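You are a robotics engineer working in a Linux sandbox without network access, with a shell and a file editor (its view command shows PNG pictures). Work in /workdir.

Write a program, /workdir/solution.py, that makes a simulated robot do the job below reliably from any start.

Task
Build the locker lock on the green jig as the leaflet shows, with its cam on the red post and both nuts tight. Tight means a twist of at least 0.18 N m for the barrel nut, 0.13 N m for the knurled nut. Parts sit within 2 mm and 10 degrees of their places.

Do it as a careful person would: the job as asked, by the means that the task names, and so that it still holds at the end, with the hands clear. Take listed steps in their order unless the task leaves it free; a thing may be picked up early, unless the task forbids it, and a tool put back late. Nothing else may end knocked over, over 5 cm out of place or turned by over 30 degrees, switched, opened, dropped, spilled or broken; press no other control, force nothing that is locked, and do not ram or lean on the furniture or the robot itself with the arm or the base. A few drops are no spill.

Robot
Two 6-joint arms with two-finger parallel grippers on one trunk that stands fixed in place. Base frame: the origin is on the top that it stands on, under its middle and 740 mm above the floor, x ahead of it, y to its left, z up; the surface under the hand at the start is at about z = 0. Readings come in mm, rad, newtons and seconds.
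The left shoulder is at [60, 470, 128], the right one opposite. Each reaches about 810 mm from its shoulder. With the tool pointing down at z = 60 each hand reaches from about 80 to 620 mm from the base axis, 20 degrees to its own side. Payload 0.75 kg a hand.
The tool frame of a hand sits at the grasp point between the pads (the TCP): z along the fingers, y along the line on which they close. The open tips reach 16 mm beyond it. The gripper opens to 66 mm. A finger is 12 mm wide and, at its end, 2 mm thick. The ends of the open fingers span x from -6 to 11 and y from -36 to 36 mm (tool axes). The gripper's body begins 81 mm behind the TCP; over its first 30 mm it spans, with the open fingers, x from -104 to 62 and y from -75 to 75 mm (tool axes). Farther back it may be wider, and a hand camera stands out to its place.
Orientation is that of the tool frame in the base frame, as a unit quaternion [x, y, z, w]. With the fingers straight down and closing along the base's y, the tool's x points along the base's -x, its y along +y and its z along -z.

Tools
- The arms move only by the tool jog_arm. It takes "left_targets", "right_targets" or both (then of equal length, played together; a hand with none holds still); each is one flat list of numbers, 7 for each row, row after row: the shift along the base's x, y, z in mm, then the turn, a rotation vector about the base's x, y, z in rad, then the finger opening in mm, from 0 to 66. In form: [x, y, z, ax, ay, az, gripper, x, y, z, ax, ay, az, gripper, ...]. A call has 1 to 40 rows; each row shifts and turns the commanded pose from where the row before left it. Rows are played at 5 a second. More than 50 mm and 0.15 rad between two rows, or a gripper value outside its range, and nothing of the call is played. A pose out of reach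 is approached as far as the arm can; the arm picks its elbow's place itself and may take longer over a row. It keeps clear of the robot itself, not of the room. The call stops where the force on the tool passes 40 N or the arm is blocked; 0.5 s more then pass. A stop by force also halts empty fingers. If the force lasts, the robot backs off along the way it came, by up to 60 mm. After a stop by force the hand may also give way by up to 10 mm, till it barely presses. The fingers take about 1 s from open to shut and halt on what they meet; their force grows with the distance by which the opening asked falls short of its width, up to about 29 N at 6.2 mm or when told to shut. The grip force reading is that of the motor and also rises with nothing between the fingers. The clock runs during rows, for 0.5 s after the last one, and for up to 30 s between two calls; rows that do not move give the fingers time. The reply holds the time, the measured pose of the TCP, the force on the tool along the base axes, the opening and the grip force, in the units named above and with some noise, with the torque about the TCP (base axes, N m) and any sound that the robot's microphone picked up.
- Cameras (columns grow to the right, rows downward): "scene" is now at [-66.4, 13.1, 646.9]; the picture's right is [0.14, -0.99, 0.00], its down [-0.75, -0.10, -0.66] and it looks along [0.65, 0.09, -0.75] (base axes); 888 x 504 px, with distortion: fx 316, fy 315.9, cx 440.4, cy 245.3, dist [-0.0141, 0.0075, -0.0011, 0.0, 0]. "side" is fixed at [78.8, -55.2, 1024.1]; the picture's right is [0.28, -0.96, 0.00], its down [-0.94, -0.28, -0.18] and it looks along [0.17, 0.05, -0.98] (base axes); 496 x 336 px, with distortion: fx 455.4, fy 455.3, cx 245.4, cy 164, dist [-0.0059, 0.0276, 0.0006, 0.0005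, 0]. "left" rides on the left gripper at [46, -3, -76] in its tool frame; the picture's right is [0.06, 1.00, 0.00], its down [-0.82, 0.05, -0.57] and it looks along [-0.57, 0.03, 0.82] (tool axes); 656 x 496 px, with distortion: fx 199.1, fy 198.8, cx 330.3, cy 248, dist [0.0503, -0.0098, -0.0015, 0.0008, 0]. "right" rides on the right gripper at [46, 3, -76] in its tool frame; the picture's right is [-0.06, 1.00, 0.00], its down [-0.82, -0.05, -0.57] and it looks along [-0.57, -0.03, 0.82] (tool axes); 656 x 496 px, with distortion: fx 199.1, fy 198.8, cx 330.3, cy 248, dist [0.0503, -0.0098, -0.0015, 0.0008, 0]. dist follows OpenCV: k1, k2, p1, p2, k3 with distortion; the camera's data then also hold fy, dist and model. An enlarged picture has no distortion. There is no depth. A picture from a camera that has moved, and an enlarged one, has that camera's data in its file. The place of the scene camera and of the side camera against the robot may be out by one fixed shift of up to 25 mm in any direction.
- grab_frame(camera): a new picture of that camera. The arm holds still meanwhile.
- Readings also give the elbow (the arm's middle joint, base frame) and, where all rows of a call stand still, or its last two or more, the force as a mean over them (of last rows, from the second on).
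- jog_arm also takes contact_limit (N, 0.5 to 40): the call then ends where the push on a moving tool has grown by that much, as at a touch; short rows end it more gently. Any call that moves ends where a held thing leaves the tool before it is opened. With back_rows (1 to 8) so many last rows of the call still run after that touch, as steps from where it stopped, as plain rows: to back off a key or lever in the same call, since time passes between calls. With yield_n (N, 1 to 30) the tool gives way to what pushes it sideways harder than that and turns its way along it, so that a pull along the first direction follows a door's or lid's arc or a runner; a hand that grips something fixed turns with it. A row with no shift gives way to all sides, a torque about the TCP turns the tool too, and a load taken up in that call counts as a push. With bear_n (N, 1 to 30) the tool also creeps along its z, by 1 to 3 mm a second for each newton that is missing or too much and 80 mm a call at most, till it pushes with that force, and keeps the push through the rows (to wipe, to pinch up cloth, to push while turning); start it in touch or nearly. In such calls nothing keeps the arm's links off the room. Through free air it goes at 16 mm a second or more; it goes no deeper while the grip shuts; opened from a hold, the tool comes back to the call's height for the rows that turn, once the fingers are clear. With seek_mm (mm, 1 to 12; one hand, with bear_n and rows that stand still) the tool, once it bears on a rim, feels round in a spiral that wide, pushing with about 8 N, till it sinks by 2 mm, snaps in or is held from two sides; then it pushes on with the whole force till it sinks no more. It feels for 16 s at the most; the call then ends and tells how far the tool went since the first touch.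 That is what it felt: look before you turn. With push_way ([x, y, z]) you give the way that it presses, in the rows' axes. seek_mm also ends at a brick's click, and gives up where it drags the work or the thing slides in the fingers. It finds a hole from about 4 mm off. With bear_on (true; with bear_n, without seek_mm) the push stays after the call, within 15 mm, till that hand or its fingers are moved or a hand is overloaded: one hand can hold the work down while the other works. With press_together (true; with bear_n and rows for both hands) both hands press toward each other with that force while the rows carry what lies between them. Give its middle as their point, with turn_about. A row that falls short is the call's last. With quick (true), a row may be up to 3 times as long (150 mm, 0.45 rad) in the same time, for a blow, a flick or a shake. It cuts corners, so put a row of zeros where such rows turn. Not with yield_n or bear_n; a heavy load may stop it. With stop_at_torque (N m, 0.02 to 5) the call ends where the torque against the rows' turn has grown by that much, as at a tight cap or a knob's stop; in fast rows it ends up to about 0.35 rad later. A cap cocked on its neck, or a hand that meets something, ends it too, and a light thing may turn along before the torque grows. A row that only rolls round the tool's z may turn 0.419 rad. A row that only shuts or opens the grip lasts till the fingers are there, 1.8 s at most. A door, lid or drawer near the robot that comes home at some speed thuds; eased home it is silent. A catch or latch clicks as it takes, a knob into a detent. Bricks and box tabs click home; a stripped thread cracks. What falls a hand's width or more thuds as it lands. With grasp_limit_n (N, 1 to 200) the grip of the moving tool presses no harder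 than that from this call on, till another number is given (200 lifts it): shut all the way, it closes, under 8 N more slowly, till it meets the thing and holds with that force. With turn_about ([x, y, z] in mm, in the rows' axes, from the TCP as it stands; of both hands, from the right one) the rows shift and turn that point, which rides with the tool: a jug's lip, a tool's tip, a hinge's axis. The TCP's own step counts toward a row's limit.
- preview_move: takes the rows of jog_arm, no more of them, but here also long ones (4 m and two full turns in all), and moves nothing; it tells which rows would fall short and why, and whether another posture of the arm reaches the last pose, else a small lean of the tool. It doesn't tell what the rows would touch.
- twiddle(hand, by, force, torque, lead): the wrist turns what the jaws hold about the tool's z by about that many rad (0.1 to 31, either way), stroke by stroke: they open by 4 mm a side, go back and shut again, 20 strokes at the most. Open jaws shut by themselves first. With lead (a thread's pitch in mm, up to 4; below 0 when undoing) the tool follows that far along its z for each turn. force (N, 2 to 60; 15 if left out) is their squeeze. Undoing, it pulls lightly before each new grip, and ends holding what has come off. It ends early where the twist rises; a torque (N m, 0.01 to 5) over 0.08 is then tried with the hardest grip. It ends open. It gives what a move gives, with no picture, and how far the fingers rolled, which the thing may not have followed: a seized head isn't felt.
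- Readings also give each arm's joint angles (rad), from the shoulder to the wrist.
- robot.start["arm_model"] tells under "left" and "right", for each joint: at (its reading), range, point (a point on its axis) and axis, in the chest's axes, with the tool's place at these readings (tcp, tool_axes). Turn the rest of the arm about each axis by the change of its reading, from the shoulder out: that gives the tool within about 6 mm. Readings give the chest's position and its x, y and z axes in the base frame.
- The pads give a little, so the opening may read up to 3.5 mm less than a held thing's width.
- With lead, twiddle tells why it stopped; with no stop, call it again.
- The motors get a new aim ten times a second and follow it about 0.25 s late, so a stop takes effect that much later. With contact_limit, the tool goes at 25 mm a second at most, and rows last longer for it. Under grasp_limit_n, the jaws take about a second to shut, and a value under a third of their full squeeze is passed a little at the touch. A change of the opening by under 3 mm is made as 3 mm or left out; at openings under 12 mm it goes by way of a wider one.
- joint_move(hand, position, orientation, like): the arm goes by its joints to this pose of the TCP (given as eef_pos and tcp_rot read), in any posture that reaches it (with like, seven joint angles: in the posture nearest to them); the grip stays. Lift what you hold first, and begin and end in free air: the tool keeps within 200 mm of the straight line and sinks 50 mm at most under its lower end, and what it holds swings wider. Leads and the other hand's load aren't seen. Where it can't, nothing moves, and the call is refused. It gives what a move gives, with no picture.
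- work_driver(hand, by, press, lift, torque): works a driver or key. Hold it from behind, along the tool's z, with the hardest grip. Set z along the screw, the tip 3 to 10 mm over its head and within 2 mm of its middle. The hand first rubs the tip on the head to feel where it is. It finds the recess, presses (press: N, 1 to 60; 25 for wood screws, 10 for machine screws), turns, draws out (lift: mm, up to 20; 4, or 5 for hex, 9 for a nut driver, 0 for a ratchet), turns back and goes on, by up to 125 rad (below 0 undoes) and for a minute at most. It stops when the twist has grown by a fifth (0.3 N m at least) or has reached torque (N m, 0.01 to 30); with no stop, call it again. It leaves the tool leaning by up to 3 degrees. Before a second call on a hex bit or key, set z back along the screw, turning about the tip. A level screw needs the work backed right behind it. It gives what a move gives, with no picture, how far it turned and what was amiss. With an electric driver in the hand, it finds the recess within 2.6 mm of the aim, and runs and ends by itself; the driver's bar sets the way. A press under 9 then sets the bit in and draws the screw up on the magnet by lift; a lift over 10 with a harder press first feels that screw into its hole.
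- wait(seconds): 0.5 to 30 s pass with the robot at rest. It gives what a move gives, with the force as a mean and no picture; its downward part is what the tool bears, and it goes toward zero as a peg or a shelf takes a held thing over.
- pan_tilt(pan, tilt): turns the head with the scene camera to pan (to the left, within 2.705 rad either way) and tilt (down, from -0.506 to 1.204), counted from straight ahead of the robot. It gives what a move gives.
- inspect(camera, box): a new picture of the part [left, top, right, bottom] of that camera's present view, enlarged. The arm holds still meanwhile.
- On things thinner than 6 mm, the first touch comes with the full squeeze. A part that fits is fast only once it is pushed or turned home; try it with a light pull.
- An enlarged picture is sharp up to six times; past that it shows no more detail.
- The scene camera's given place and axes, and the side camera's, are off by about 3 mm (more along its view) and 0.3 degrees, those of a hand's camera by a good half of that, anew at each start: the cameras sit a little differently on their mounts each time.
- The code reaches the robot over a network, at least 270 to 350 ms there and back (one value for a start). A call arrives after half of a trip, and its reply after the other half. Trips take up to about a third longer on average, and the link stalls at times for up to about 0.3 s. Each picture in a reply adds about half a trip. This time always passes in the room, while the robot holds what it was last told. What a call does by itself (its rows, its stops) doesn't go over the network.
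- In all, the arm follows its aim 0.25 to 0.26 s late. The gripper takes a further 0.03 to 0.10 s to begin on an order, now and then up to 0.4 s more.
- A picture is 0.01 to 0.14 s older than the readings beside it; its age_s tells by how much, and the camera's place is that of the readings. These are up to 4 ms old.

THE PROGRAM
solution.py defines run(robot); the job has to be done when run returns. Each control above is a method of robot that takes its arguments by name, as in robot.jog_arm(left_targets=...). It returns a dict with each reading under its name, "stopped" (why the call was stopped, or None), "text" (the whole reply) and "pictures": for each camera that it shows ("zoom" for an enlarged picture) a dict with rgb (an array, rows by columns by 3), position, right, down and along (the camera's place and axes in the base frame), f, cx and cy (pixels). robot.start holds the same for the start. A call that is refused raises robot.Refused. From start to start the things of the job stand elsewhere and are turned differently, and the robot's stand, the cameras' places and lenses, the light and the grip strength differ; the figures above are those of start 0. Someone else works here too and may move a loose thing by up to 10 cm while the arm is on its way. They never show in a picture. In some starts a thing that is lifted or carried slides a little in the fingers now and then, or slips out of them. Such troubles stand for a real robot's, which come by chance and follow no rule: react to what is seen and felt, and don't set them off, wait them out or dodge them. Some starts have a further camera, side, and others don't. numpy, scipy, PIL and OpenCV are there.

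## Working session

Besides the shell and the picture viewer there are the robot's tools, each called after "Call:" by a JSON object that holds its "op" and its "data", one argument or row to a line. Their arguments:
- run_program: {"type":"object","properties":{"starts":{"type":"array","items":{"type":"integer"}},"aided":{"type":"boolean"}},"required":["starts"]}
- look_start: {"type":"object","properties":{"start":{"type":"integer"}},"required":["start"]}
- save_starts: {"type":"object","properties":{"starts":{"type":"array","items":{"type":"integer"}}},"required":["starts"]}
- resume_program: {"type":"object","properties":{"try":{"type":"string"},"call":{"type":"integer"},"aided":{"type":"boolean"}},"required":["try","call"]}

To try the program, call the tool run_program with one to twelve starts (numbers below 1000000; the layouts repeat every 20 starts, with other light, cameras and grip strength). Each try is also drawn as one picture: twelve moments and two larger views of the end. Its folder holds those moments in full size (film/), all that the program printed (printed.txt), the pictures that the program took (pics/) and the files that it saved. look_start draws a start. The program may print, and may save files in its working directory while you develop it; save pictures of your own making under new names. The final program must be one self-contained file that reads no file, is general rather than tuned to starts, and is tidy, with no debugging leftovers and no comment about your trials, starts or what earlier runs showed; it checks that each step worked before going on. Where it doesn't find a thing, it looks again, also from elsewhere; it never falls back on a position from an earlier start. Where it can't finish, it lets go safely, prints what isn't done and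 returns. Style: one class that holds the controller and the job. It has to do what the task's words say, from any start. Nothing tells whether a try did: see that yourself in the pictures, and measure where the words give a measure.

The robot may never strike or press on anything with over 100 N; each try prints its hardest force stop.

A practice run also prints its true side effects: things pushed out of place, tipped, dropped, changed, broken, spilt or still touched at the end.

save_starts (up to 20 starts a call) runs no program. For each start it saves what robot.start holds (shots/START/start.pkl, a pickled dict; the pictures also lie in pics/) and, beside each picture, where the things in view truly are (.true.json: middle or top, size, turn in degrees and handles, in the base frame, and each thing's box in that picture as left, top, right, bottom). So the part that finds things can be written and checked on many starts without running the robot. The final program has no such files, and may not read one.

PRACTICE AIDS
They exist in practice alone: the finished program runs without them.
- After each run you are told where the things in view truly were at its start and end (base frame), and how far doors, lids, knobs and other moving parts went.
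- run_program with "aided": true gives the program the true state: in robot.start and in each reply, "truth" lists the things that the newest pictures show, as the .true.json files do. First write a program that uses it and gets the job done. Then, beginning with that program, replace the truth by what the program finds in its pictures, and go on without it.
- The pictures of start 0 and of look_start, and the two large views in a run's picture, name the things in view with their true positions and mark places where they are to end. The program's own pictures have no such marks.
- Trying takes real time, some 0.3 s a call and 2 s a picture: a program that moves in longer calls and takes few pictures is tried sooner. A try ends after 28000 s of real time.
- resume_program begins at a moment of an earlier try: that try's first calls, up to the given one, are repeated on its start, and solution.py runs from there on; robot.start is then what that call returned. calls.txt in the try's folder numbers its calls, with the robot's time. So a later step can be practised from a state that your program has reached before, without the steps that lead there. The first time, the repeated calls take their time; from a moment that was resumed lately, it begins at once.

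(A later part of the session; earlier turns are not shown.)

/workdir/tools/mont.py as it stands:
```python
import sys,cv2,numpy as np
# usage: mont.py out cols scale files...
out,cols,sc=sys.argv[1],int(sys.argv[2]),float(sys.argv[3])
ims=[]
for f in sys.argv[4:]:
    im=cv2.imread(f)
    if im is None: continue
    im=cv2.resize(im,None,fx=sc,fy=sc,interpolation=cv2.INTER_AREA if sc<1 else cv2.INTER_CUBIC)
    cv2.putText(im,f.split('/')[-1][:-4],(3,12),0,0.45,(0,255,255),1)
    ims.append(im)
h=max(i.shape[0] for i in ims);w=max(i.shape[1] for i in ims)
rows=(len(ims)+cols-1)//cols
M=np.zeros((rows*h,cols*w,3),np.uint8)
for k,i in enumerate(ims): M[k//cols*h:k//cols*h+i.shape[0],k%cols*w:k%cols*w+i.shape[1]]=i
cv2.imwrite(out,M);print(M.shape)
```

```bash
cd /workdir; for s in 0 6; do echo == $s; grep -E "ease" -B1 runs/024_start$s/debug.txt | grep -v '^--' | sed -E 's/ +/ /g; s/w [0-9.]+ \[ ?[-0-9. ]+\] yaw ([-0-9.]+) lean \[[^]]*\]/yaw \1/; s/\.0([],])/\1/g' | cut -c1-120; done; for r in runs/024*; do echo $(grep -h "search lock" $r/debug.txt | sed -E 's/.*search lock (.)[a-z]* ?(.)?[a-z]* ([0-9.]+) ([0-9.]+) .*/\1\2 \3\/\4/; s/0\././g' | head -23); done
```

```text
== 0
[336] tighten 1.95 0.44 lag -51.40 yaw -50.3 [-20, -90, -100, -80, -80]
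[337] ease 1.95 -0.02 lag -19.39 yaw -50.8 [-20, -90, -100, -80, -80]
[338] ease 1.93 -0.10 lag -14.09 yaw -49.6 [-19, -90, -99, -80, -80]
[339] ease 1.92 -0.21 lag 1.89 yaw -49.1 [-19, -90, -98, -80, -80]
[340] ease 1.90 -0.35 lag 1.87 yaw -47.6 [-18, -90, -98, -80, -80]
[530] tighten -0.81 0.31 lag -40.26 yaw 107.8 [64, -99, -98, -99, -95]
[531] ease -0.81 0.13 lag -18.21 yaw 107.9 [65, -98, -98, -99, -94]
[532] ease -0.84 0.07 lag -16.00 yaw 109.2 [66, -97, -98, -97, -93]
[533] ease -0.86 0.02 lag -9.89 yaw 110.3 [67, -96, -98, -96, -92]
[534] ease -0.88 -0.06 lag -9.42 yaw 111.7 [68, -94, -98, -95, -90]
[535] ease -0.90 -0.06 lag -4.42 yaw 112.9 [70, -93, -98, -94, -89]
[536] ease -0.93 -0.02 lag -3.89 yaw 114.3 [71, -92, -98, -92, -88]
[537] ease -0.95 -0.03 lag -4.99 yaw 115.7 [72, -90, -98, -91, -87]
== 6
[314] tighten 2.13 0.45 lag -49.57 yaw -53.6 [-23, -90, 80, -87, -87]
[315] ease 2.14 0.15 lag -20.24 yaw -53.9 [-23, -90, 80, -87, -87]
[316] ease 2.12 -0.09 lag -5.96 yaw -53.2 [-22, -90, 81, -87, -87]
[317] ease 2.11 -0.23 lag 2.84 yaw -52.3 [-22, -90, 81, -87, -87]
[318] ease 2.09 -0.34 lag 8.12 yaw -51.2 [-21, -90, 81, -87, -87]
[507] tighten -1.06 0.32 lag -29.62 yaw 129.3 [-94, -99, 81, -101, -96]
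[508] ease -1.06 0.11 lag -10.94 yaw 129.6 [-94, -99, 81, -100, -95]
[509] ease -1.08 0.06 lag -8.35 yaw 130.8 [-93, -97, 81, -99, -94]
[510] ease -1.11 -0.01 lag -5.73 yaw 132.1 [-91, -96, 81, -98, -92]
[511] ease -1.12 -0.03 lag 0.36 yaw 133.2 [-90, -95, 81, -96, -91]
[512] ease -1.15 0.00 lag -0.77 yaw 134.8 [-89, -93, 81, -95, -90]
[513] ease -1.17 -0.01 lag 0.82 yaw 136.1 [-87, -92, 81, -94, -88]
[514] ease -1.20 -0.03 lag -0.24 yaw 137.6 [-86, -90, 81, -92, -87]
p .64/.36 b .30/.05 b .32/.13 b .69/.96 dp .29/.24 dp .41/.27 dp .68/.99 lw .28/.00 lw .23/.00 lw .68/.83 bn .28/.00 bn .33/.00 bn .79/.97 dw .58/.09 dw .69/.08 dw .81/.91 c .41/.00 c .48/.57 c .74/.99 kn .39/.00 kn .44/.00 kn .59/1.00
p .66/.26 p .72/.42 b .29/.05 b .26/.16 b .69/.97 dp .28/.21 dp .29/.24 dp .73/.99 lw .23/.00 lw .35/.00 lw .72/.84 bn .32/.00 bn .32/.00 bn .82/.95 dw .60/.04 dw .74/.14 dw .85/.84 c .43/.00 c .46/.16 c .78/.99 kn .50/.00 kn .49/.02 kn .56/1.00
p .61/.25 p .66/.48 b .27/.05 b .30/.17 b .67/.96 dp .26/.22 dp .21/.25 dp .68/.99 lw .27/.00 lw .27/.00 lw .75/.81 bn .35/.00 bn .34/.00 bn .83/.97 dw .62/.03 dw .73/.09 dw .86/.81 c .46/.00 c .49/.33 c .80/.97 kn .57/.00 kn .73/.00 kn .57/1.00
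p .69/.29 b .35/.09 b .33/.13 b .71/.97 dp .28/.21 dp .22/.21 dp .74/1.00 lw .28/.00 lw .26/.00 lw .68/.86 bn .32/.00 bn .32/.00 bn .80/.99 dw .61/.07 dw .76/.06 dw .77/.92 c .42/.67 c .48/.15 c .75/.99 kn .44/.01 kn .45/.00 kn .54/1.00
p .61/.31 p .64/.90 b .23/.04 b .29/.18 b .69/.96 dp .28/.23 dp .28/.26 dp .68/.99 dp .63/1.00 dp .64/.99 dp .67/1.00 dp .68/.99 dp .64/1.00 dp .67/.99 dp .68/1.00 dp .69/.99 dp .68/1.00 dp .67/.99 dp .58/1.00 dp .67/.99 dp .65/1.00 dp .66/.99 dp .62/.99
p .66/.21 p .68/.32 b .28/.04 b .28/.16 b .69/.97 dp .24/.22 dp .33/.22 dp .70/.99 lw .29/.00 lw .35/.00 dp .63/.99
p .58/.23 p .64/.64 b .27/.07 b .31/.17 b .67/.97 dp .36/.19 dp .28/.23 dp .67/.99 lw .27/.00 lw .37/.00 lw .65/.95 bn .34/.00 bn .37/.00 bn .79/.98 dw .59/.05 dw .60/.15 dw .79/.91 c .36/.00 c .45/.27 c .74/.99 kn .41/.04 kn .60/.00 kn .51/1.00
p .69/.25 b .25/.05 b .33/.20 b .70/.98 dp .28/.22 dp .31/.24 dp .73/.99 lw .27/.00 lw .39/.00 lw .69/.90 bn .30/.00 bn .33/.00 bn .82/.93 dw .60/.03 dw .70/.06 dw .77/.73 c .40/.00 c .48/.14
p .59/.30 p .59/.71 b .24/.04 b .31/.19 b .65/.95 dp .30/.20 dp .26/.23 dp .66/.99 lw .25/.00 lw .36/.00 lw .63/.91 bn .34/.00 bn .31/.00 bn .73/.97 dw .64/.03 dw .53/.18 dw .73/.92 c .39/.00 c .43/.15 c .71/.98 kn .50/.02 kn .59/.00 kn .55/1.00
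p .63/.26 p .65/.68 b .23/.05 b .31/.20 b .67/.93 dp .32/.18 dp .29/.19 dp .69/.99 lw .27/.00 lw .25/.00 lw .72/.86 bn .32/.00 bn .34/.00 bn .82/.95 dw .63/.03 dw .71/.03 dw .80/.80 c .42/.00 c .47/.17 c .77/.98 kn .53/.08 kn .62/.00 kn .56/.99
```

```bash
cd /workdir && grep stroke runs/024_start0/debug.txt | sed -E 's/.*(\[[^]]*\])$/\1/' | head -9 | tr '\n' ' '; echo; tools/g 024_start2 130 185 | cut -c1-170; echo; tools/g 024_start7 380 700 | grep -v "found [pbdlk]" | cut -c1-170 | head -40; python tools/mont.py /tmp/m.jpg 3 0.7 $(ls runs/024_start0/*search* | head -1) $(ls runs/024_start2/*look* | tail -1) $(ls runs/024_start7/*look* | tail -1)
```

```text
[50.0, -90.0, -99.0, -80.0, -80.0] [112.0, -91.0, -99.0, -80.0, -80.0] [172.0, -91.0, -99.0, -80.0, -80.0] [-128.0, -90.0, -99.0, -80.0, -80.0] [-7.0, -90.0, -98.0, -80.0, -80.0] [155.0, -95.0, -99.0, -95.0, -91.0] [-144.0, -95.0, -99.0, -95.0, -91.0] [-83.0, -95.0, -99.0, -95.0, -91.0] [-23.0, -95.0, -99.0, -95.0, -91.0] 
[148] again barrel 0.62 [-0.2 -0.1 31.0] yaw -179.6 lean [0. -0.3] [0.0 0.0 0.1 0.0 -0.2 -0.]
[148] inserted barrel [-0.27 -0.1 31.0] yaw -179.6 lean [0. -0.3]
[151] again barrel 0.67 [0.1 -0.0 30.9] yaw -179.5 lean [-0.7 -0.2] [0.4 0.0 -0.1 -0.1 -0.7 0.1]
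[151] RELEASED barrel [0.16 -0.0 30.9] yaw -179.5 lean [-0.7 -0.2] off [1.8 0.9 -0.6] tilt 1/0 yaw -179/90.0
[154] search lock barrel 0.69 0.9 [0.0 -0.2 30.9] yaw 0.5 lean [-0.4 -0.1] off [1.7 0.7 -0.6] tilt 0/0 yaw 0/90.0
[156] search lock door plate 0.28 0.2 [0.8 -0.3 41.3] yaw 0.1 lean [-0.1 -0.] off [74.5 -208.4 21.6] tilt 0/0 yaw 0/-88.0 WRONG
[158] search lock door plate 0.28 0.2 [7.6 -3.2 41.3] yaw -0.5 lean [-0. -0.] off [81.4 -211.4 21.6] tilt 0/0 yaw -0/-88.0 WRONG
[158] DUMP door_plate clock 268.40
[158] plan door plate left 5.16 open 58 pitch 0.0 tool [-74.5 204.9 33.8] yaw -87.7 lean [-0.2 0.] 
[160] look door plate 0.84 like 0.9 rest 10.0 [-74.6 208.0 20.0] yaw 2.4 lean [-0. -0.1] [-0.0 -0.1 -0.0] off [-0.9 -0. 0.3] tilt 0/0 yaw 2/-88.0
[160] plan door plate left 4.85 open 58 pitch 0.0 tool [-74.4 204.7 33.7] yaw -87.6 lean [-0. -0.1] 
[162] again door plate 0.82 [-74.5 207.8 19.9] yaw 2.3 lean [-0. -0.1] [0.0 -0.2 -0.1 0.0 -0.0 -0.0]
[165] width 43.20 [-0.0 0.4 0.2 -0.3 -0.7 0.1]
[167] again door plate 0.82 [-74.6 207.2 57.8] yaw 2.1 lean [-0.4 0.2] [-0.0 0.0 -0.1 0.1 -0.3 0.]
[169] lock 0.78 [-0.2 -0.0 30.9] yaw -178.4 lean [-0.1 0.]
[170] SAID stopped in row 4 (left hand): the held thing left the tool; the commanded pose is now the measured one
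[170] TROUBLE the left arm did not get there: stopped in row 4 (left hand): the held thing left the tool; the commanded pose is now the measured one
[170] DUMP t170 clock 293.10
[175] search lock door plate 0.68 0.9 [-1.3 -0.3 41.9] yaw -1.4 lean [-7.7 -1.] off [4.2 0.5 -0.8] tilt 8/39 yaw -1/-91.0
[177] search lock door plate 0.63 1.0 [0.4 1.8 30.5] yaw -1.5 lean [0. -0.1] off [6.2 2.8 -12.2] tilt 0/39 yaw -1/-91.0
[177] plan door plate left 5.79 open 58 pitch 0.0 tool [0.4 -1.4 44.2] yaw -91.5 lean [0. -0.1] 
[179] look door plate 0.64 like 0.9 rest -9.7 [-2.4 9.8 15.3] yaw -1.4 lean [-8.7 -1.] [-2.9 8.0 -15.1] off [3.1 10.8 -27.4] tilt 9/39 yaw -1/-91.0
[179] TROUBLE the door plate is not where it was
[179] DUMP t179 clock 315.00
[184] search lock door plate 0.64 0.9 [-0.8 0.3 39.4] yaw 178.6 lean [-13.3 -0.8] off [4.7 1.2 -3.3] tilt 13/39 yaw 179/-91.0

[380] look cam 0.51 like 0.9 rest 10.2 [-73.4 -287.8 21.7] yaw 25.4 lean [-7. 5.1] [-34.8 -15.8 -1.6] off [3. -0.4 9.] tilt 9/30 yaw 25/-66.0
[381] plan cam right 5.50 open 33.1 pitch 0.0 tool [-65.5 -281.9 36.5] yaw -154.6 lean [-7. 5.1] 
[383] look cam 0.54 like 0.9 rest 24.3 [-72.4 -286.2 34.3] yaw 24.8 lean [-0. 0.1] [1.0 1.5 12.5] off [4.4 0.7 20.] tilt 0/30 yaw 25/-66.0
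[383] TROUBLE the cam is not where it was
[383] DUMP t383 clock 660.00
[401] found cam 0.45 off [-154.6 324.6 -14.4] tilt 0/30 yaw -0/-66.0 WRONG
[401] TROUBLE there is no room to get at the cam
[401] DUMP t401 clock 675.40
[411] found cam 0.55 off [-11.1 10.2 16.9] tilt 38/30 yaw 30/-66.0 WRONG
[411] plan cam right 7.24 open 28.1 pitch 0.0 tool [-77.9 -266.0 41.3] yaw 30.4 lean [-29.4 18.9] 
[414] look cam 0.37 like 0.9 rest 12.3 [-90.2 -281.8 22.3] yaw 25.7 lean [-0. -0.1] [-5.9 -1.4 -3.0] off [-13.6 5.4 7.9] tilt 0/30 yaw 26/-66.0
[414] TROUBLE the cam is not where it was
[414] DUMP t414 clock 715.90
[432] found cam 0.45 off [-3.8 0.1 7.4] tilt 9/30 yaw 27/-66.0
[433] plan cam right 7.10 open 33.1 pitch 0.0 tool [-72.0 -281.5 35.1] yaw -152.6 lean [-6.6 6.2] 
[436] look cam 0.49 like 0.9 rest 18.1 [-74.4 -287.1 28.1] yaw 24.7 lean [-0.1 0.1] [5.4 0.8 7.5] off [2.4 -0.2 13.7] tilt 0/30 yaw 25/-66.0
[436] TROUBLE the cam is not where it was
[436] DUMP t436 clock 759.00
[455] found cam 0.39 off [-114.2 -87.6 -6.6] tilt 32/30 yaw 2/-66.0 WRONG
[488] TROUBLE there is no room to get at the cam
[488] DUMP t488 clock 774.30
[502] found cam 0.38 off [-11.3 11.2 18.6] tilt 40/30 yaw 32/-66.0 WRONG
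[502] plan cam right 6.02 open 28.1 pitch 0.0 tool [-78.6 -265.7 42.3] yaw 31.7 lean [-32.8 16.2] 
[505] look cam 0.37 like 0.9 rest 12.1 [-90.4 -281.9 22.1] yaw 25.7 lean [-0. -0.] [-7.0 -2.1 -3.5] off [-13.8 5.3 7.8] tilt 0/30 yaw 26/-66.0
[505] TROUBLE the cam is not where it was
[505] DUMP t505 clock 835.80
[522] found cam 0.37 off [-83.9 659.9 -8.1] tilt 32/30 yaw -179/-66.0 WRONG
[554] TROUBLE there is no room to get at the cam
[554] DUMP t554 clock 851.20
[568] found cam 0.37 off [-28.6 693.1 -11.9] tilt 12/30 yaw -135/-66.0 WRONG
(351, 1377, 3)
```

View /tmp/m.jpg

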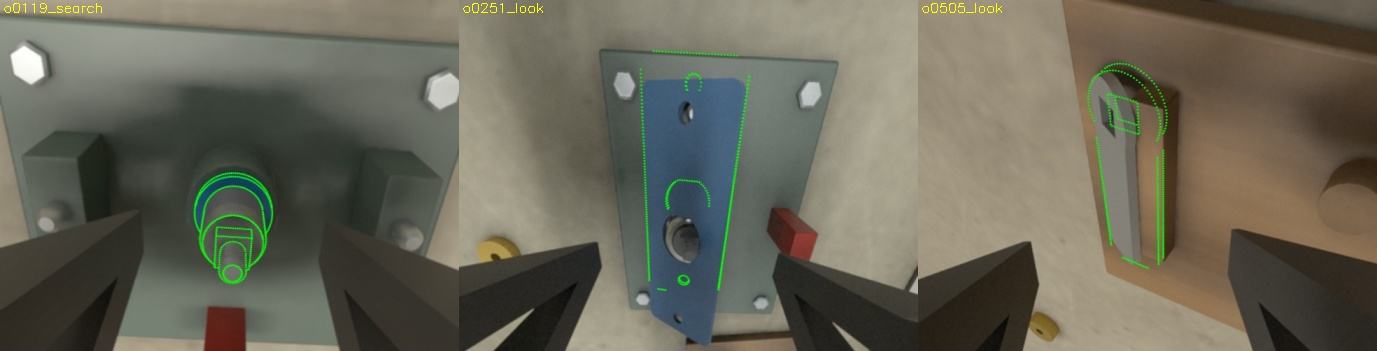

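```bash
cd /workdir && tools/g 024_start4 105 420 | grep -vE "found|DUMP|search lock" | cut -c1-150 | head -60; echo ...; tools/g 024_start4 480 1000 | grep -vE "found|DUMP|search lock" | grep -n "" | sed -n '1,40p' | cut -c1-150
```

```text
[107] wiggle 0.90 [-0.2 0.5 6.9 0.4 0.3 -0.1] -1.10
[111] again plug 0.74 [0.1 -0.2 27.5] yaw 179.9 lean [0.2 -0.4] [-0.0 0.0 0.2 -0.0 -0.1 0.0]
[111] inserted plug [0.17 -0.2 27.5] yaw 179.9 lean [0.2 -0.4]
[114] again plug 0.72 [-0.1 -0.3 27.4] yaw 179.9 lean [-0.1 -0.] [-0.3 -0.0 -0.1 -0.3 -0.2 0.0]
[114] RELEASED plug [-0.17 -0.3 27.4] yaw 179.9 lean [-0.1 -0.] off [-3.9 0.2 0.1] tilt 0/0 yaw 180/-90.0
[129] plan barrel left 26.79 open 33.6 pitch 58.0 tool [-37.6 299.1 24.0] yaw -102.1 lean [-11.9 -24.7] 
[131] look barrel 0.64 like 0.9 rest -0.6 [-36.4 302.5 6.7] yaw -112.5 lean [1.3 29.] [-1.3 0.8 -0.6] off [1. 1.1 -1.] tilt 30/31 yaw -113/-20.0
[139] plan barrel left 29.01 open 33.6 pitch 65.0 tool [-40.5 299.4 22.1] yaw -106.7 lean [-19. -29.] 
[141] again barrel 0.61 [-36.7 302.1 6.7] yaw -114.1 lean [1.3 29.1] [-0.2 -0.3 0.0 -0.0 -0.9 -1.3]
[145] width 27.60 [1.2 0.1 0.9 0. -0.2 -0.1]
[145] TROUBLE the jaws missed the barrel
[161] plan barrel left 30.62 open 33.6 pitch 50.0 tool [-31.4 301.4 23.9] yaw -69.0 lean [21.3 -15.] 
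[163] look barrel 0.60 like 0.9 rest -0.3 [-36.6 301.9 7.1] yaw -114.1 lean [1.4 29.6] [0.0 -0.2 0.3] off [1.8 1.6 -0.7] tilt 31/31 yaw -114/-19.0
[176] plan barrel left 30.53 open 33.6 pitch 50.0 tool [-31.4 301.4 24.2] yaw -69.4 lean [21.3 -14.5] 
[178] again barrel 0.62 [-36.8 302.1 7.2] yaw -113.2 lean [1.4 29.6] [-0.1 0.1 0.2 0.0 0.5 0.7]
[182] width 26.80 [-0.1 -0.4 -1.8 1.1 -0.8 0.8]
[182] TROUBLE the jaws missed the barrel
[191] plan barrel left 3.92 open 0 pitch 51.2 tool [-36.6 301.6 39.1] yaw -90.0 lean [-0. -19.6] [-29.5 -12.2 0.]
[193] look barrel 0.59 like 0.9 rest -0.7 [-36.3 302.6 6.3] yaw -109.2 lean [1.2 28.] [0.4 0.5 -0.9] off [1.1 1.1 -0.3] tilt 29/30 yaw -109/-16.0
[198] plan barrel left 3.68 open 0 pitch 49.3 tool [-36.2 301.9 38.2] yaw -90.0 lean [-0. -19.6] [32. 0. 0.]
[200] again barrel 0.38 [-36.9 302.6 6.9] yaw -109.3 lean [1.5 28.5] [-0.5 -0.0 0.6 -0.6 0.2 -0.1]
[220] plan barrel left 25.07 open 33.6 pitch 50.0 tool [-20.2 301.1 23.9] yaw -105.6 lean [-13.4 -18.1] 
[222] look barrel 0.63 like 0.9 rest -0.1 [-6.8 302.0 6.7] yaw -120.4 lean [1.1 26.3] [10.3 -0.6 0.3] off [0.6 0.6 0.2] tilt 27/28 yaw -120/-27.0
[244] plan barrel left 27.88 open 33.6 pitch 40.0 tool [0.0 303.2 24.3] yaw -54.1 lean [25.9 -4.1] 
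[246] look barrel 0.68 like 0.9 rest 0.0 [-6.2 303.1 6.6] yaw -121.0 lean [1.4 26.3] [0.5 1.0 -0.0] off [1.2 1.7 0.1] tilt 27/28 yaw -121/-27.0
[268] plan barrel left 27.93 open 33.6 pitch 40.0 tool [0.5 304.2 24.2] yaw -54.9 lean [25.8 -4.3] 
[270] again barrel 0.68 [-6.2 302.9 6.6] yaw -119.8 lean [1.3 26.4] [0.0 -0.1 0.0 -0.0 0.3 1.0]
[274] width 26.80 [0.4 0.1 -0.8 -0.4 -0.5 0.2]
[274] TROUBLE the jaws missed the barrel
[302] plan barrel left 3.71 open 0 pitch 47.5 tool [-6.0 301.9 38.4] yaw -90.0 lean [-0. -19.6] [29.5 12.2 0.]
[304] look barrel 0.63 like 0.9 rest -0.3 [-6.2 302.3 6.4] yaw -119.5 lean [1.2 26.3] [0. -0.5 -0.2] off [1.2 0.9 -0.] tilt 27/28 yaw -119/-28.0
[323] plan barrel left 27.55 open 33.6 pitch 58.0 tool [-11.3 299.7 22.6] yaw -113.3 lean [-23. -23.5] 
[325] look barrel 0.66 like 0.9 rest -0.4 [-6.4 302.0 6.4] yaw -121.6 lean [1. 26.3] [-0.1 -0.3 -0.0] off [1. 0.6 -0.] tilt 27/28 yaw -122/-28.0
[353] plan barrel left 3.51 open 0 pitch 43.3 tool [-2.8 302.4 38.1] yaw -45.0 lean [13.9 -13.9] [29.5 12.2 0.]
[355] look barrel 0.64 like 0.9 rest -0.1 [-5.9 302.6 6.5] yaw -121.3 lean [1.2 26.3] [0.4 0.6 0.0] off [1.5 1.2 0.] tilt 27/28 yaw -121/-28.0
[374] plan barrel left 27.29 open 33.6 pitch 58.0 tool [-11.3 300.3 22.5] yaw -114.7 lean [-24.4 -22.8] 
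[376] again barrel 0.64 [-6.7 302. 6.5] yaw -119.7 lean [1.1 26.2] [-0.7 -0.6 0.0 0.1 0.6 1.5]
[380] width 27.40 [0.1 0.5 -0.8 -0.0 -1.7 -0.6]
[380] TROUBLE the jaws missed the barrel
[392] plan barrel left 3.51 open 0 pitch 43.2 tool [-3.1 302.4 38.2] yaw -45.0 lean [13.9 -13.9] [29.5 12.2 0.]
[394] look barrel 0.64 like 0.9 rest -0.2 [-6.5 302.5 6.3] yaw -123.2 lean [1.2 26.6] [0.1 0.5 -0.2] off [0.9 1.1 -0.2] tilt 28/28 yaw -123/-28.0
[402] plan barrel left 3.41 open 0 pitch 43.5 tool [-2.9 303.0 38.1] yaw -45.0 lean [13.9 -13.9] [29.5 12.2 0.]
[404] again barrel 0.72 [-6.7 302.2 6.3] yaw -123.6 lean [1.2 26.6] [-0.2 -0.2 0.0 -0.0 -0.2 -0.3]
[415] plan barrel left 16.48 open 33.6 pitch 28.0 tool [15.1 311.6 25.7] yaw -65.9 lean [13.6 2.3] 
[417] look barrel 0.76 like 0.9 rest -0.0 [-4.8 303.1 6.5] yaw -122.5 lean [1.3 25.9] [-15.8 -6.4 0.1] off [0.7 1.6 0.1] tilt 27/27 yaw -123/-29.0
...
1:[501] plan barrel left 3.64 open 0 pitch 46.9 tool [-4.7 302.1 38.2] yaw -90.0 lean [-0. -19.6] [29.5 12.2 0.]
2:[503] look barrel 0.61 like 0.9 rest -0.3 [-4.0 303.2 6.1] yaw -122.0 lean [1.2 25.] [0.8 0.1 -0.3] off [1.4 0.6 -0.3] tilt 26/26 yaw -122/-29.0
3:[524] plan barrel left 27.70 open 33.6 pitch 58.0 tool [-9.6 300.5 22.0] yaw -115.5 lean [-24.9 -23.7] 
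4:[526] look barrel 0.66 like 0.9 rest -0.6 [-4.4 302.6 5.8] yaw -121.9 lean [1. 25.] [-0.3 -0.5 -0.2] off [1. 0. -0.5] tilt 26/26 yaw -122/-29.0
5:[537] plan barrel left 22.79 open 33.6 pitch 28.0 tool [-0.3 304.1 25.2] yaw -65.3 lean [13.5 0.7] 
6:[539] look barrel 0.76 like 0.9 rest -0.0 [-4.0 303.7 6.2] yaw -123.4 lean [1.2 25.1] [0.4 1.0 0.3] off [1.4 1. -0.2] tilt 26/26 yaw -123/-29.0
7:[560] plan barrel left 27.83 open 33.6 pitch 40.0 tool [-1.6 302.4 24.9] yaw -79.9 lean [8.9 -13.2] 
8:[562] again barrel 0.72 [-4.0 303.4 6.5] yaw -122.0 lean [1.2 25.2] [-0.0 -0.2 0.3 -0.1 0.6 1.2]
9:[567] SAID stopped in row 3 (left hand): the force on the tool passed its limit at 40 N (the readings are from after the stop); the commanded pose i
10:[567] TROUBLE the left arm did not get there: stopped in row 3 (left hand): the force on the tool passed its limit at 40 N (the readings are from a
11:[579] plan barrel left 4.55 open 0 pitch 46.1 tool [-3.4 302.1 38.1] yaw -135.0 lean [0. -19.6] [29.5 12.2 0.]
12:[581] look barrel 0.63 like 0.9 rest -0.5 [-5.5 302.7 6.0] yaw -120.6 lean [1.3 25.7] [-1.4 -0.7 -0.4] off [1. 1.2 -0.4] tilt 27/27 yaw -121/-26.0
13:[591] plan barrel left 3.44 open 0 pitch 46.7 tool [-4.8 301.4 37.6] yaw -135.0 lean [0. -19.6] [29.5 12.2 0.]
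14:[593] again barrel 0.67 [-5.6 302.4 5.7] yaw -120.7 lean [1.3 25.6] [-0.0 -0.2 -0.3 0.0 -0.0 -0.0]
15:[604] plan barrel left 16.17 open 33.6 pitch 28.0 tool [17.9 312.5 24.5] yaw -52.5 lean [19.3 4.6] 
16:[606] look barrel 0.77 like 0.9 rest -0.0 [-4.0 304.1 6.0] yaw -118.2 lean [1.2 24.5] [-16.1 -5.6 0.3] off [1.5 1.4 -0.3] tilt 25/25 yaw -118/-26.0
17:[629] plan barrel left 28.20 open 33.6 pitch 40.0 tool [2.7 304.6 23.7] yaw -54.1 lean [25.8 -6.1] 
18:[631] again barrel 0.71 [-4.0 304.0 6.1] yaw -118.1 lean [1.3 24.5] [-0. -0.0 0.0 0. 0.0 0.0]
19:[635] width 26.80 [-0.1 -0.2 -1.7 0.4 -0.8 0.6]
20:[635] TROUBLE the jaws missed the barrel
21:[659] plan barrel left 27.13 open 33.6 pitch 58.0 tool [-8.9 300.8 22.2] yaw -112.6 lean [-22. -25.7] 
22:[661] look barrel 0.65 like 0.9 rest -0.1 [-4.9 303.7 5.6] yaw -122.4 lean [0.9 23.5] [-0.9 -0.3 -0.4] off [0.5 -0.2 -0.6] tilt 24/25 yaw -122/-29.
23:[671] plan barrel left 21.96 open 33.6 pitch 28.0 tool [-2.8 303.9 25.4] yaw -78.7 lean [6.8 -3.1] 
24:[673] look barrel 0.80 like 0.9 rest 0.0 [-4.3 304.3 5.9] yaw -123.4 lean [1. 23.8] [0.6 0.6 0.2] off [1.2 0.5 -0.3] tilt 25/25 yaw -123/-29.0
25:[682] plan barrel left 21.53 open 33.6 pitch 28.0 tool [-2.1 304.6 25.7] yaw -79.0 lean [6.8 -2.9] 
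26:[684] again barrel 0.87 [-4.6 304.3 6.2] yaw -122.1 lean [1. 24.] [-0.3 0.0 0.2 -0.1 0.5 1.2]
27:[688] width 26.80 [-0.6 0.1 -1.4 0.8 -0.9 0.2]
28:[688] TROUBLE the jaws missed the barrel
29:[699] plan barrel left 3.70 open 0 pitch 44.8 tool [-4.5 303.0 37.9] yaw -90.0 lean [0. -19.6] [29.5 12.2 0.]
30:[701] look barrel 0.61 like 0.9 rest 0.0 [-4.7 304.0 5.9] yaw -122.3 lean [1.1 23.8] [-0.0 -0.3 -0.2] off [0.8 0.2 -0.3] tilt 25/25 yaw -122/-29.0
31:[709] plan barrel left 3.47 open 0 pitch 44.6 tool [-4.5 302.7 37.6] yaw -90.0 lean [0. -19.6] [29.5 12.2 0.]
32:[711] again barrel 0.49 [-4.9 303.4 6.4] yaw 91.8 lean [2.1 25.3] [-0.2 -0.5 0.4 -4.6 -62.0 -131.6]
33:[731] plan barrel left 21.49 open 33.6 pitch 40.0 tool [13.8 309.3 25.3] yaw -89.2 lean [3.1 -13.7] 
34:[733] look barrel 0.69 like 0.9 rest 0.2 [-2.2 305.3 5.9] yaw -122.7 lean [1. 22.8] [-15.0 -5.4 -0.5] off [1.3 0.3 -0.3] tilt 23/24 yaw -123/-30.0
35:[736] plan barrel left 16.16 open 33.6 pitch 28.0 tool [1.8 305.9 25.3] yaw -65.4 lean [13.4 -1.9] 
36:[738] look barrel 0.79 like 0.9 rest 0.0 [-2.1 305.5 5.7] yaw -124.2 lean [1. 22.7] [0.0 0.2 -0.1] off [1.3 0.5 -0.5] tilt 23/24 yaw -124/-30.0
37:[741] plan barrel left 16.09 open 33.6 pitch 28.0 tool [1.9 306.1 25.2] yaw -65.3 lean [13.4 -1.9] 
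38:[743] again barrel 0.87 [-2.3 305.5 6.0] yaw -122.7 lean [1. 22.8] [-0.1 -0.0 0.3 -0.0 0.6 1.3]
39:[748] width 20.60 [-0.3 0.6 -0.8 -0.1 -0.9 0.2]
40:[750] again barrel 0.78 [-1.7 305.0 45.5] yaw -127.5 lean [0.4 22.6] [-0.3 0.5 -0.4 0.6 -1.9 -4.1]
```

```bash
cd /workdir && tools/g 024_start4 561 567 a | cut -c1-150; echo ...; tools/g 024_start4 835 1000 a | grep -vE "found|DUMP|search lock|cand" | awk '/plan large/{p=1} p' | cut -c1-140 | awk 'NR<48 || /SAID|setdown|TROU|inserted|travel/'
```

```text
[561] glide 8 [-0.79 0.0 -2.1 0.6 0.2 0.1] [-2. 0. 5. 1. 2. -2.]
[562] again barrel 0.72 [-4.0 303.4 6.5] yaw -122.0 lean [1.2 25.2] [-0.0 -0.2 0.3 -0.1 0.6 1.2]
[563] steer [-2. 0. 19. 0. -26. 18.] [2. 0. -3. 3. 1. -1.] [-0.39 -1.0 0.2 0.3 -0.7 -0.0]
[564] steer [-6. 0. 0. 0. 3. 0.] [3. 0. 0. 0. -3. 0.] [-0.16 -0.8 0.1 0.4 -0.7 0.0]
[565] sink [-4. 13. 0. 0. -3. 0.] [1.11 -0.0 0.7 0.9 -0.4 0.4] 6.70
[566] sink [7. 7. 0. 0. 0. 0.] [0.3 0.65 -0.9 1.4 -0.1 0.2] 5.30
[567] SAID stopped in row 3 (left hand): the force on the tool passed its limit at 40 N (the readings are from after the stop); the commanded pose is 
[567] TROUBLE the left arm did not get there: stopped in row 3 (left hand): the force on the tool passed its limit at 40 N (the readings are from afte
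[567] DUMP t567 clock 588.90
...
[837] plan large washer right 4.52 open 46 pitch 0.0 tool [-4.2 -156.5 32.4] yaw 90.0 lean [-0. -0.] 
[838] glide 4 [1.92 -0.0 -0.3 0.0 -0.3 -0.2] [0. -1. 2. 1. -1. -0.]
[839] again large washer 0.57 [-4.2 -158.9 18.5] yaw 0.0 lean [-0. -0.1] [-0.0 0.9 0.1 0.0 -0. 0.]
[840] steer [6. 18. 0. 0. -11. 0.] [-5. 3. 0. 0. -4. -3.] [1.84 0.2 -1.0 -0.3 -0.3 -0.0]
[841] steer [5. -3. 0. 0. 4. 0.] [-5. 1. 0. 4. 5. -8.] [1.12 -1.4 -0.5 -0.7 -0.0 0.2]
[842] steer [4. -2. 0. 0. -6. 0.] [-1. -1. -1. -4. 4. 1.] [1.12 -0.5 0.5 -0.4 -0.3 0.4]
[843] sink [3. 6. 0. 0. -5. 12.] [0.38 0.2 2.5 -0.4 -0.0 0.2] 2.60
[844] sink [1. 6. 0. 0. 0. 0.] [0.11 0.1 1.3 -0.6 -0.0 0.2] 4.10
[845] sink [0. 5. 0. 0. -2. 0.] [0.17 -0.3 -0.2 -0.8 -0.0 0.1] 2.10
[846] width 30.80 [-0.7 -0.1 -0.1 0.0 -1.0 0.1]
[846] aside [0. 0. 1.]
[847] glide 6 [0.22 1.9 2.7 0.4 -0.1 0.1] [2. -2. 3. 1. -2. 1.]
[848] again large washer 0.67 [-4.2 -157.4 59.4] yaw 0.1 lean [-0. -0.5] [-0.1 -0.5 0.1 0.0 0.1 0.]
[848] travel right 3 0.00 11.82
[849] glide 11 [0.59 0.5 1.2 0.2 0.1 0.0] [2. -1. 3. 1. -2. 1.]
[850] lock 0.60 [0.0 -0.0 27.7] yaw -179.8 lean [0.1 0.]
[851] glide 2 [0.93 0.4 -0.2 0.0 -0.1 0.1] [2. -2. 3. 1. -2. 1.]
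[852] again large washer 0.66 [1.0 0.4 67.7] yaw 0.1 lean [-0.1 0.] [0.0 -0.0 0.0 -0.0 0.0 -0.]
[853] steer [2. 5. 0. 0. 0. 0.] [-0. 3. -10. -1. 10. -2.] [0.39 0.5 1.2 -0.5 -0.1 0.3]
[854] steer [1. -9. 20. 0. -19. 0.] [0. 9. -12. 2. 9. -7.] [-0.51 0.8 -1.0 -0.3 0.0 0.7]
[855] steer [-1. -2. 0. 0. 4. 12.] [-3. -1. 2. 2. 2. -6.] [0.86 -1.0 -0.0 -0.6 0.1 0.1]
[856] steer [2. 0. 0. 0. -4. 0.] [-2. 0. -2. 1. 3. -1.] [0.86 -0.2 0.2 -0.4 0.2 0.2]
[857] glide 3 [-0.14 0.1 0.3 0.2 -0.2 -0.0] [3. -3. 4. 1. -4. 3.]
[858] sink [0. 4. 0. 0. 0. 0.] [0.11 -0.3 2.0 -0.0 -0.2 -0.0] 1.30
[859] sink [0. 4. 0. 0. -3. 0.] [-0.17 0.0 1.5 0.0 -0.2 -0.0] 1.80
[860] sink [0. 4. 0. 0. 0. 0.] [-0.25 0.8 1.4 0.2 -0.2 -0.0] 4.40
[861] sink [-1. 3. 0. 0. 3. 0.] [-0.35 0.7 1.0 0.2 -0.2 -0.0] 1.40
[862] sink [-1. 3. 0. 0. 2. 0.] [-0.15 0.5 0.5 0.1 -0.2 -0.0] 1.80
[863] sink [0. 2. 0. 0. 2. 0.] [-0.36 0.4 0.2 0.1 -0.2 -0.0] 2.00
[864] steer [-1. 2. 0. 0. 0. 0.] [1. 1. 0. 0. 0. 0.] [-0.55 0.0 -0.7 -0.0 -0.2 0.]
[865] sink [-1. 4. 0. 0. -2. 0.] [-0.37 -0.1 10.2 -0.4 -0.2 -0.0] 0.70
[866] sink [-1. 4. 0. 0. -2. 0.] [-0.34 0.9 9.1 -0.2 -0.2 -0.0] 3.60
[867] sink [-1. 4. 0. 0. 3. 0.] [-0.37 0.8 8.0 -0.2 -0.2 -0.2] 2.20
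[868] sink [-1. -5. 16. 0. -16. 0.] [-0.84 0.9 5.4 -0.0 -0.1 -0.2] -0.30
[869] sink [-2. 4. 0. 0. 3. 0.] [-0.91 0.8 5.4 -0.0 -0.0 -0.5] 3.20
[870] sink [-2. 6. 0. 0. 1. -12.] [-0.98 0.9 5.3 -0.0 -0.0 -0.1] 7.40
[871] wiggle 0.50 [-0.9 1.5 5.3 -0. -0.0 -0.2] 5.60
[872] sink [-2. 4. 0. 0. 5. 0.] [-0.76 0.0 5.3 -0.4 0. -0.5] 0.20
[873] sink [-1. -4. 17. 0. -21. -10.] [-0.68 1.5 5.2 0.5 0.0 0.1] 2.10
[874] wiggle 0.90 [-0.8 1.1 5.2 0.4 0.1 -0.2] 4.20
[875] sink [-2. 4. 0. 0. 3. 0.] [-0.91 1.1 5.1 0.3 0.1 -0.1] 4.40
[876] sink [-2. 6. 0. 0. 2. 0.] [-0.92 1.0 5.1 0.3 0.1 -0.2] 11.30
[877] again large washer 0.59 [-0.8 1.0 41.2] yaw -0.3 lean [0.2 -0.4] [-0.0 -0.0 0.0 -0.0 0.0 0.]
[877] inserted large washer [-0.88 1.0 41.2] yaw -0.3 lean [0.2 -0.4]
[878] glide 3 [0.27 -0.4 -1.2 -0.2 -0.1 0.1] [3. -3. 4. 1. -4. 4.]
[879] again large washer 0.66 [0.3 -0.4 50.6] yaw 0.2 lean [-0.2 0.2] [-0. -0.0 0.0 0.0 -0.0 0.]
[880] steer [1. 2. 0. 0. -3. 0.] [1. -1. -1. -0. -10. 1.] [-0.41 2.5 1.1 0.5 -0.2 0.2]
[903] inserted large washer [-0.83 0.3 41.3] yaw -0.2 lean [0.2 -0.2]
[924] inserted large washer [-0.52 0.2 41.5] yaw -0.2 lean [0.4 0.4]
[924] TROUBLE the large washer does not go on
[926] setdown 13.63 [157.3 -227.3 19.5] yaw 60.0 lean [-10. -17.3] part [158.0 -225.8 5.7] yaw -30.1 lean [-10.1 -17.9]
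[926] travel right 1 0.00 15.66
[935] travel right 5 0.00 20.90
[937] travel right 5 0.00 15.62
[948] travel right 4 0.03 12.83
[949] SAID right hand out of reach, approached as far as the arm can: row 22 (row 22: the arm would meet the robot's body; short by 4.0 mm a
[949] TROUBLE the right arm did not get there: out of reach
```

```bash
cd /workdir && for n in "large washer" "drive washer" "cam" "door plate" "barrel nut" "knurled nut"; do echo "$n:" $(grep -h "inserted $n" runs/024*/debug.txt | sed -E 's/.*\[ *[-0-9.]+ +[-0-9.]+ +([-0-9.]+) *\] yaw.*/\1/'); done; for r in runs/024*; do grep -B12 "inserted large" $r/debug.txt >/dev/null; awk '/plan large/{p=1} p&&/again large/{n++; if(n==1) printf "%s ", $0} p&&/width/{print; exit}' $r/debug.txt | sed -E 's/ +/ /g; s/yaw.*\] \[[0-9]+\] width/ width/' | cut -c1-130; done; grep -c wiggle runs/024*/debug.txt | tr '\n' ' '; grep -h "again\|look " runs/024*/debug.txt | sed -E 's/^\[[0-9]+\] (again|look) ([a-z ]+) ([0-9.]+) .*/\2,\3/' | python -c "
import sys,collections,numpy as np
d=collections.defaultdict(list)
for l in sys.stdin:
    n,s=l.rsplit(',',1); d[n].append(float(s))
for n in d: print(n,len(d[n]),np.quantile(d[n],[0,.05,.25,.5,1]).round(2))"
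```

```text
large washer: 40.88 39.48 39.39 38.51 41.28 41.38 41.57 39.4 38.33 40.33 38.5
drive washer: 51.51 49.53 51.1 50.76 50.65 49.3 51.32 51.45
cam: 50.72 50.73 49.98 51.41 50.54 51.02 51.31
door plate: 34.08 33.96 33.76 33.95 34.26 34.21 34.02 34.32 34.24
barrel nut: 46.93 46.89 46.61 46.54 46.89 46.48 46.62 46.73
knurled nut: 58.99 59.15 58.75 58.96 59.36 59. 59.19
[223] again large washer 0.80 [ -38.62 -129.93 18.61]  width 30.50 [ 0.48 -0.06 -1.72 0.04 -0.97 0.4 ]
[259] again large washer 0.82 [ -57.68 -148.09 19.02]  width 31.10 [-0.64 0.15 -1.46 -0.04 -0.48 0.34]
[225] again large washer 0.82 [-121.13 -141.93 18.88]  width 30.60 [ 0.62 0.07 -0.22 0.08 -0.67 -0.38]
[275] again large washer 0.78 [ 52.94 -173.61 18.76]  width 30.60 [ 0.75 -0.67 0.66 -0.27 -0.94 -0.15]
[839] again large washer 0.57 [ -4.22 -158.92 18.56]  width 30.80 [-0.7 -0.13 -0.17 0.02 -1.08 0.15]
[205] again large washer 0.78 [ -61.49 -183.01 19.04]  width 30.80 [-0.16 0.5 -0.9 -0.27 -1.29 -0.23]
[192] again large washer 0.79 [-127.88 -174.86 19.13]  width 30.40 [-0.09 -0.05 -0.44 -0.02 -0.86 -0.12]
[201] again large washer 0.71 [ 25. -122.21 18.33]  width 31.00 [-0.3 -0.56 -1.27 -0.08 -0.9 0.08]
[334] again large washer 0.76 [ -96.03 -105.47 19.14]  width 30.00 [ 0.51 0.15 -0.24 0.18 -0.27 0.18]
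runs/024_start0/debug.txt:4 runs/024_start1/debug.txt:1 runs/024_start10/debug.txt:4 runs/024_start11/debug.txt:7 runs/024_start2/debug.txt:0 runs/024_start4/debug.txt:12 runs/024_start6/debug.txt:0 runs/024_start7/debug.txt:0 runs/024_start8/debug.txt:4 runs/024_start9/debug.txt:2 plug 88 [0.2  0.59 0.65 0.69 0.79]
barrel 94 [0.38 0.59 0.63 0.66 0.9 ]
door plate 67 [0.54 0.63 0.76 0.82 0.89]
large washer 61 [0.57 0.59 0.67 0.74 0.84]
barrel nut 81 [0.71 0.81 0.84 0.85 0.91]
drive washer 48 [0.65 0.7  0.75 0.78 0.86]
cam 50 [0.37 0.49 0.78 0.82 0.92]
knurled nut 103 [0.45 0.47 0.52 0.55 0.74]
```

```bash
cd /workdir && grep calibrated runs/024*/debug.txt | sed -E 's/ +/ /g; s/runs.024_//; s/.debug.txt:\[[0-9]+\] calibrated//; s/(\.[0-9])[0-9]/\1/g' | cut -c1-100; grep "sight right" runs/024_start4/debug.txt
```

```text
start0 left 5 [ -0. -4.2 0.5 -6.3 -21.7 2.9] [ 3.2 0.7 -3.4 0. 0.1 -0. ] [-319.9 11.1 0. ] yaw -0.5 
start0 right 5 [ 0. 5.5 -1.6 -59.5 14.1 -5.7] [-1.4 -1.2 0.3 0.0 -0.0 0. ] [-322.0 11.9 0. ] yaw 1.0
start1 left 5 [ -0. 5.6 1.7 -40.7 -32.3 -37.0] [ 0.5 -1.3 0.0 0.0 0.0 0.0] [-225.4 8.1 0. ] yaw -0.3
start1 right 5 [ -0. 4.4 1.3 -52.0 -26.2 -10.2 ] [-0.8 -0.6 4.3 0.0 0.1 -0. ] [-227.5 12.5 0. ] yaw 
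start10 left 5 [ -0. -3.7 -1.8 86.6 -11.1 -27.1] [-0.9 1.3 2.3 -0.1 0.0 0. ] [-204.2 13.2 0. ] yaw 1
start10 right 5 [-0. 2.0 -2.4 23.3 -0.3 41.9] [-0.6 0.2 -1.5 -0.1 -0.0 0. ] [-211.9 9.2 0. ] yaw -0.
start11 left 5 [ -0. 1.4 -0.1 -13.4 -9.5 19.2] [-1.1 1.2 -1.5 -0.1 0.1 -0. ] [-319.4 7.9 0. ] yaw -0
start11 right 5 [ 0. -0.0 2.0 16.6 -19.6 59.8] [-2.1 -1.4 0.7 -0.0 0.0 0.0] [-315.1 10.5 0. ] yaw -0
start2 left 5 [ 0. -5.3 1.5 63.0 21.1 76.4] [-2.9 1.5 2.6 0.1 0.0 -0.0] [-251.4 -38.0 0. ] yaw 1.1 l
start2 right 5 [ -0. 1.0 -2.7 -6.2 -42.8 -0.4] [-2.3 0.2 1.2 0.0 -0.1 -0. ] [-273.7 -38.6 0. ] yaw -
start4 left 5 [ -0. 1.9 2.0 -3.4 -18.5 -96.1] [-0.5 -0.4 1.0 0.0 0.0 0.0] [-118.1 -40.2 0. ] yaw 0.2
start4 right 5 [ -0. -3.4 -8.2 35.3 75.7 -44.1] [-0.5 -1.7 0.7 -0.0 0.1 -0. ] [-97.3 -42.8 0. ] yaw 
start6 left 5 [ -0. -6.2 1.7 36.6 -36.2 -15.0] [-1.6 -0.4 0.3 0.1 0.1 0. ] [-266.7 -37.9 0. ] yaw 0.
start6 right 5 [ 0. -0.9 1.1 42.2 19.2 -0.2] [-0.2 -2.1 3.3 -0.0 -0.1 0. ] [-255.5 -42.2 0. ] yaw -0
start7 left 5 [ 0. 1.4 -2.4 -15.9 -99.6 -43.7 ] [-0.7 0.1 -0.3 -0. 0.0 0. ] [-236.4 7.0 0. ] yaw 0.1
start7 right 5 [-0. -1.8 2.3 49.4 32.8 75.1] [-1.8 -1.2 4.4 0.1 0.1 0.0] [-199.9 8.4 0. ] yaw -0.9 l
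start8 left 5 [-0. 4.4 -1.9 -3.6 -1.2 42.9] [ 0.1 0.0 -1.6 -0.0 0.1 -0. ] [-315.8 9.5 0. ] yaw 0.1 l
start8 right 5 [ 0. 5.9 -0.3 -79.4 1.9 -21.5] [ 1.4 1.0 -1.0 0.0 0.1 -0. ] [-325.6 13.5 0. ] yaw 1.0
start9 left 5 [ 0. -1.3 0.1 18.1 16.1 4.5] [ 4.1 -1.9 -4.1 -0.0 0.0 0. ] [-209.5 10.2 0. ] yaw 0.2 l
start9 right 5 [ 0. -1.2 0.1 21.2 20.6 -31.8] [-2.8 -0.7 3.3 0.0 0.0 -0. ] [-207.4 8.7 0. ] yaw -0.3
[27] sight right [ 1.73 34.07  1.58] yaw -1.8 lean [-2.6 -3.3] 0.66
[29] sight right [-5.02 -2.42  0.77] yaw 0.0 lean [0.8 0.4] 0.69
[31] sight right [-0.05  0.37  0.49] yaw -0.0 lean [ 0.1 -0. ] 0.65
[33] sight right [ 0.81 -0.49 -0.13] yaw -0.0 lean [ 0.1 -0.3] 0.58
[35] sight right [ 0.53  0.22 -0.07] yaw -0.0 lean [ 0.3 -0.2] 0.63
```

```bash
cd /workdir && ls runs/024_start4/pics | head -40 | tr '\n' ' '; sed -n 14,36p runs/024_start4/calls.txt | cut -c1-110; sed -n 1,40p tools/dev.py | cut -c1-200
```

```text
000_left.json 000_left.png 000_right.json 000_right.png 000_scene.json 000_scene.png 000_side.json 000_side.png 007_scene.json 007_scene.png 008_zoom.json 008_zoom.png 009_zoom.json 009_zoom.png 010_zoom.json 010_zoom.png 011_zoom.json 011_zoom.png 012_zoom.json 012_zoom.png 013_zoom.json 013_zoom.png 018_zoom.json 018_zoom.png 020_zoom.json 020_zoom.png 023_zoom.json 023_zoom.png 025_zoom.json 025_zoom.png 028_zoom.json 028_zoom.png 034_zoom.json 034_zoom.png 036_zoom.json 036_zoom.png 039_zoom.json 039_zoom.png 041_zoom.json 041_zoom.png 14 22.3 s jog_arm
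15 22.7 s inspect
16 25.6 s jog_arm
17 25.9 s inspect
18 29.1 s jog_arm
19 29.5 s inspect
20 33.7 s jog_arm
21 34.1 s inspect
22 38.1 s jog_arm
23 38.5 s inspect
24 44.8 s jog_arm
25 45.9 s joint_move
26 52.2 s jog_arm
27 52.6 s inspect
28 55.7 s jog_arm
29 56.2 s inspect
30 59.1 s jog_arm
31 59.5 s inspect
32 63.7 s jog_arm
33 64.1 s inspect
34 68.1 s jog_arm
35 68.4 s inspect
36 74.7 s jog_arm
import sys,json,pickle,time,glob,os
import numpy as np,cv2
np.set_printoptions(suppress=True,linewidth=220,precision=2)
for _f in sorted(glob.glob('/workdir/src/[a-d]*.py')): exec(compile(open(_f).read(),_f,'exec'),globals())
def load(path):
    path=path.replace('.png','').replace('.json','')
    c=json.load(open(path+'.json')); c['rgb']=cv2.imread(path+'.png')[:,:,::-1]; return make_view(c)
def draw(view,items,screens=(),crop=None,size=None,gamma=.7,text=''):
    im=(255*(np.clip(view.image,0,255)[:,:,::-1]/255)**gamma).astype(np.uint8).copy()
    D=[sketch(view,m,T,screens) for m,T in items]
    o=np.zeros(2)
    if crop is not None and len(D[0].pixels):
        px=D[0].pixels; c=(px.min(0)+px.max(0))/2; r=int((px.max(0)-px.min(0)).max()/2+crop); o=np.round(c-r)
        im=cv2.warpAffine(im,np.array([[1,0,-o[0]],[0,1,-o[1]]]),(2*r,2*r))
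    s=1 if size is None else size/im.shape[1]
    im=cv2.resize(im,None,fx=s,fy=s,interpolation=cv2.INTER_CUBIC if s>1 else cv2.INTER_AREA)
    for d,col in zip(D,[(0,255,0),(255,0,255),(0,255,255),(255,255,0),(0,0,255)]*5):
        for p in ((d.pixels-o+.5)*s-.5): cv2.circle(im,tuple(int(a) for a in np.round(p*16)),12,col,-1,cv2.LINE_AA,4)
    cv2.putText(im,text,(3,12),0,.45,(0,255,255),1)
    return im
def mont(ims,cols,out='/tmp/a.png'):
    h=max(i.shape[0] for i in ims);w=max(i.shape[1] for i in ims); rows=(len(ims)+cols-1)//cols
    M=np.zeros((rows*h,cols*w,3),np.uint8)
    for k,i in enumerate(ims): M[k//cols*h:k//cols*h+i.shape[0],k%cols*w:k%cols*w+i.shape[1]]=i
    cv2.imwrite(out,M)
def show(T): 
    return f"{T[:3,3].round(2)} yaw {yaw_of(T)/DEG:.1f} lean {(T[:2,2]/DEG).round(1)}"
def d6(g): return np.r_[g[:3],g[3:]/DEG].round(2)
def calibrate(build,par,views,poses,fixed=(),rounds=4,sig=1.0,screens=None,spread=(5,5,5,.05,.05,.05),verbose=True):
    """fit model dimensions over many views"""
    names=[k for k in par if k not in fixed]; p0=dict(par)
    for it in range(rounds):
        M=build(**par); Ms=[build(**{**par,k:par[k]+1e-5}) for k in names]
        H=np.eye(len(names))/sig**2; b=np.array([(p0[k]-par[k])/sig**2 for k in names]); sc=[]
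        for i,v in enumerate(views):
            S=screens[i] if screens else ()
            r=fit(v,M,poses[i],spread,S,(4,2)); poses[i]=r.pose; sc.append(r.score)
            d=sketch(v,M,r.pose,S); pl,st=edge_candidates(v,d,4); wd=max(.8,2.0-.4*it)
            L=st*np.exp(-.5*(pl/wd)**2); sh=L/(.15+L.sum(1,keepdims=True))*st; w=sh.sum(1); y=(sh*pl).sum(1)
            J=pixel_rates(v,d,r.pose[:3,3]); K=[]
```

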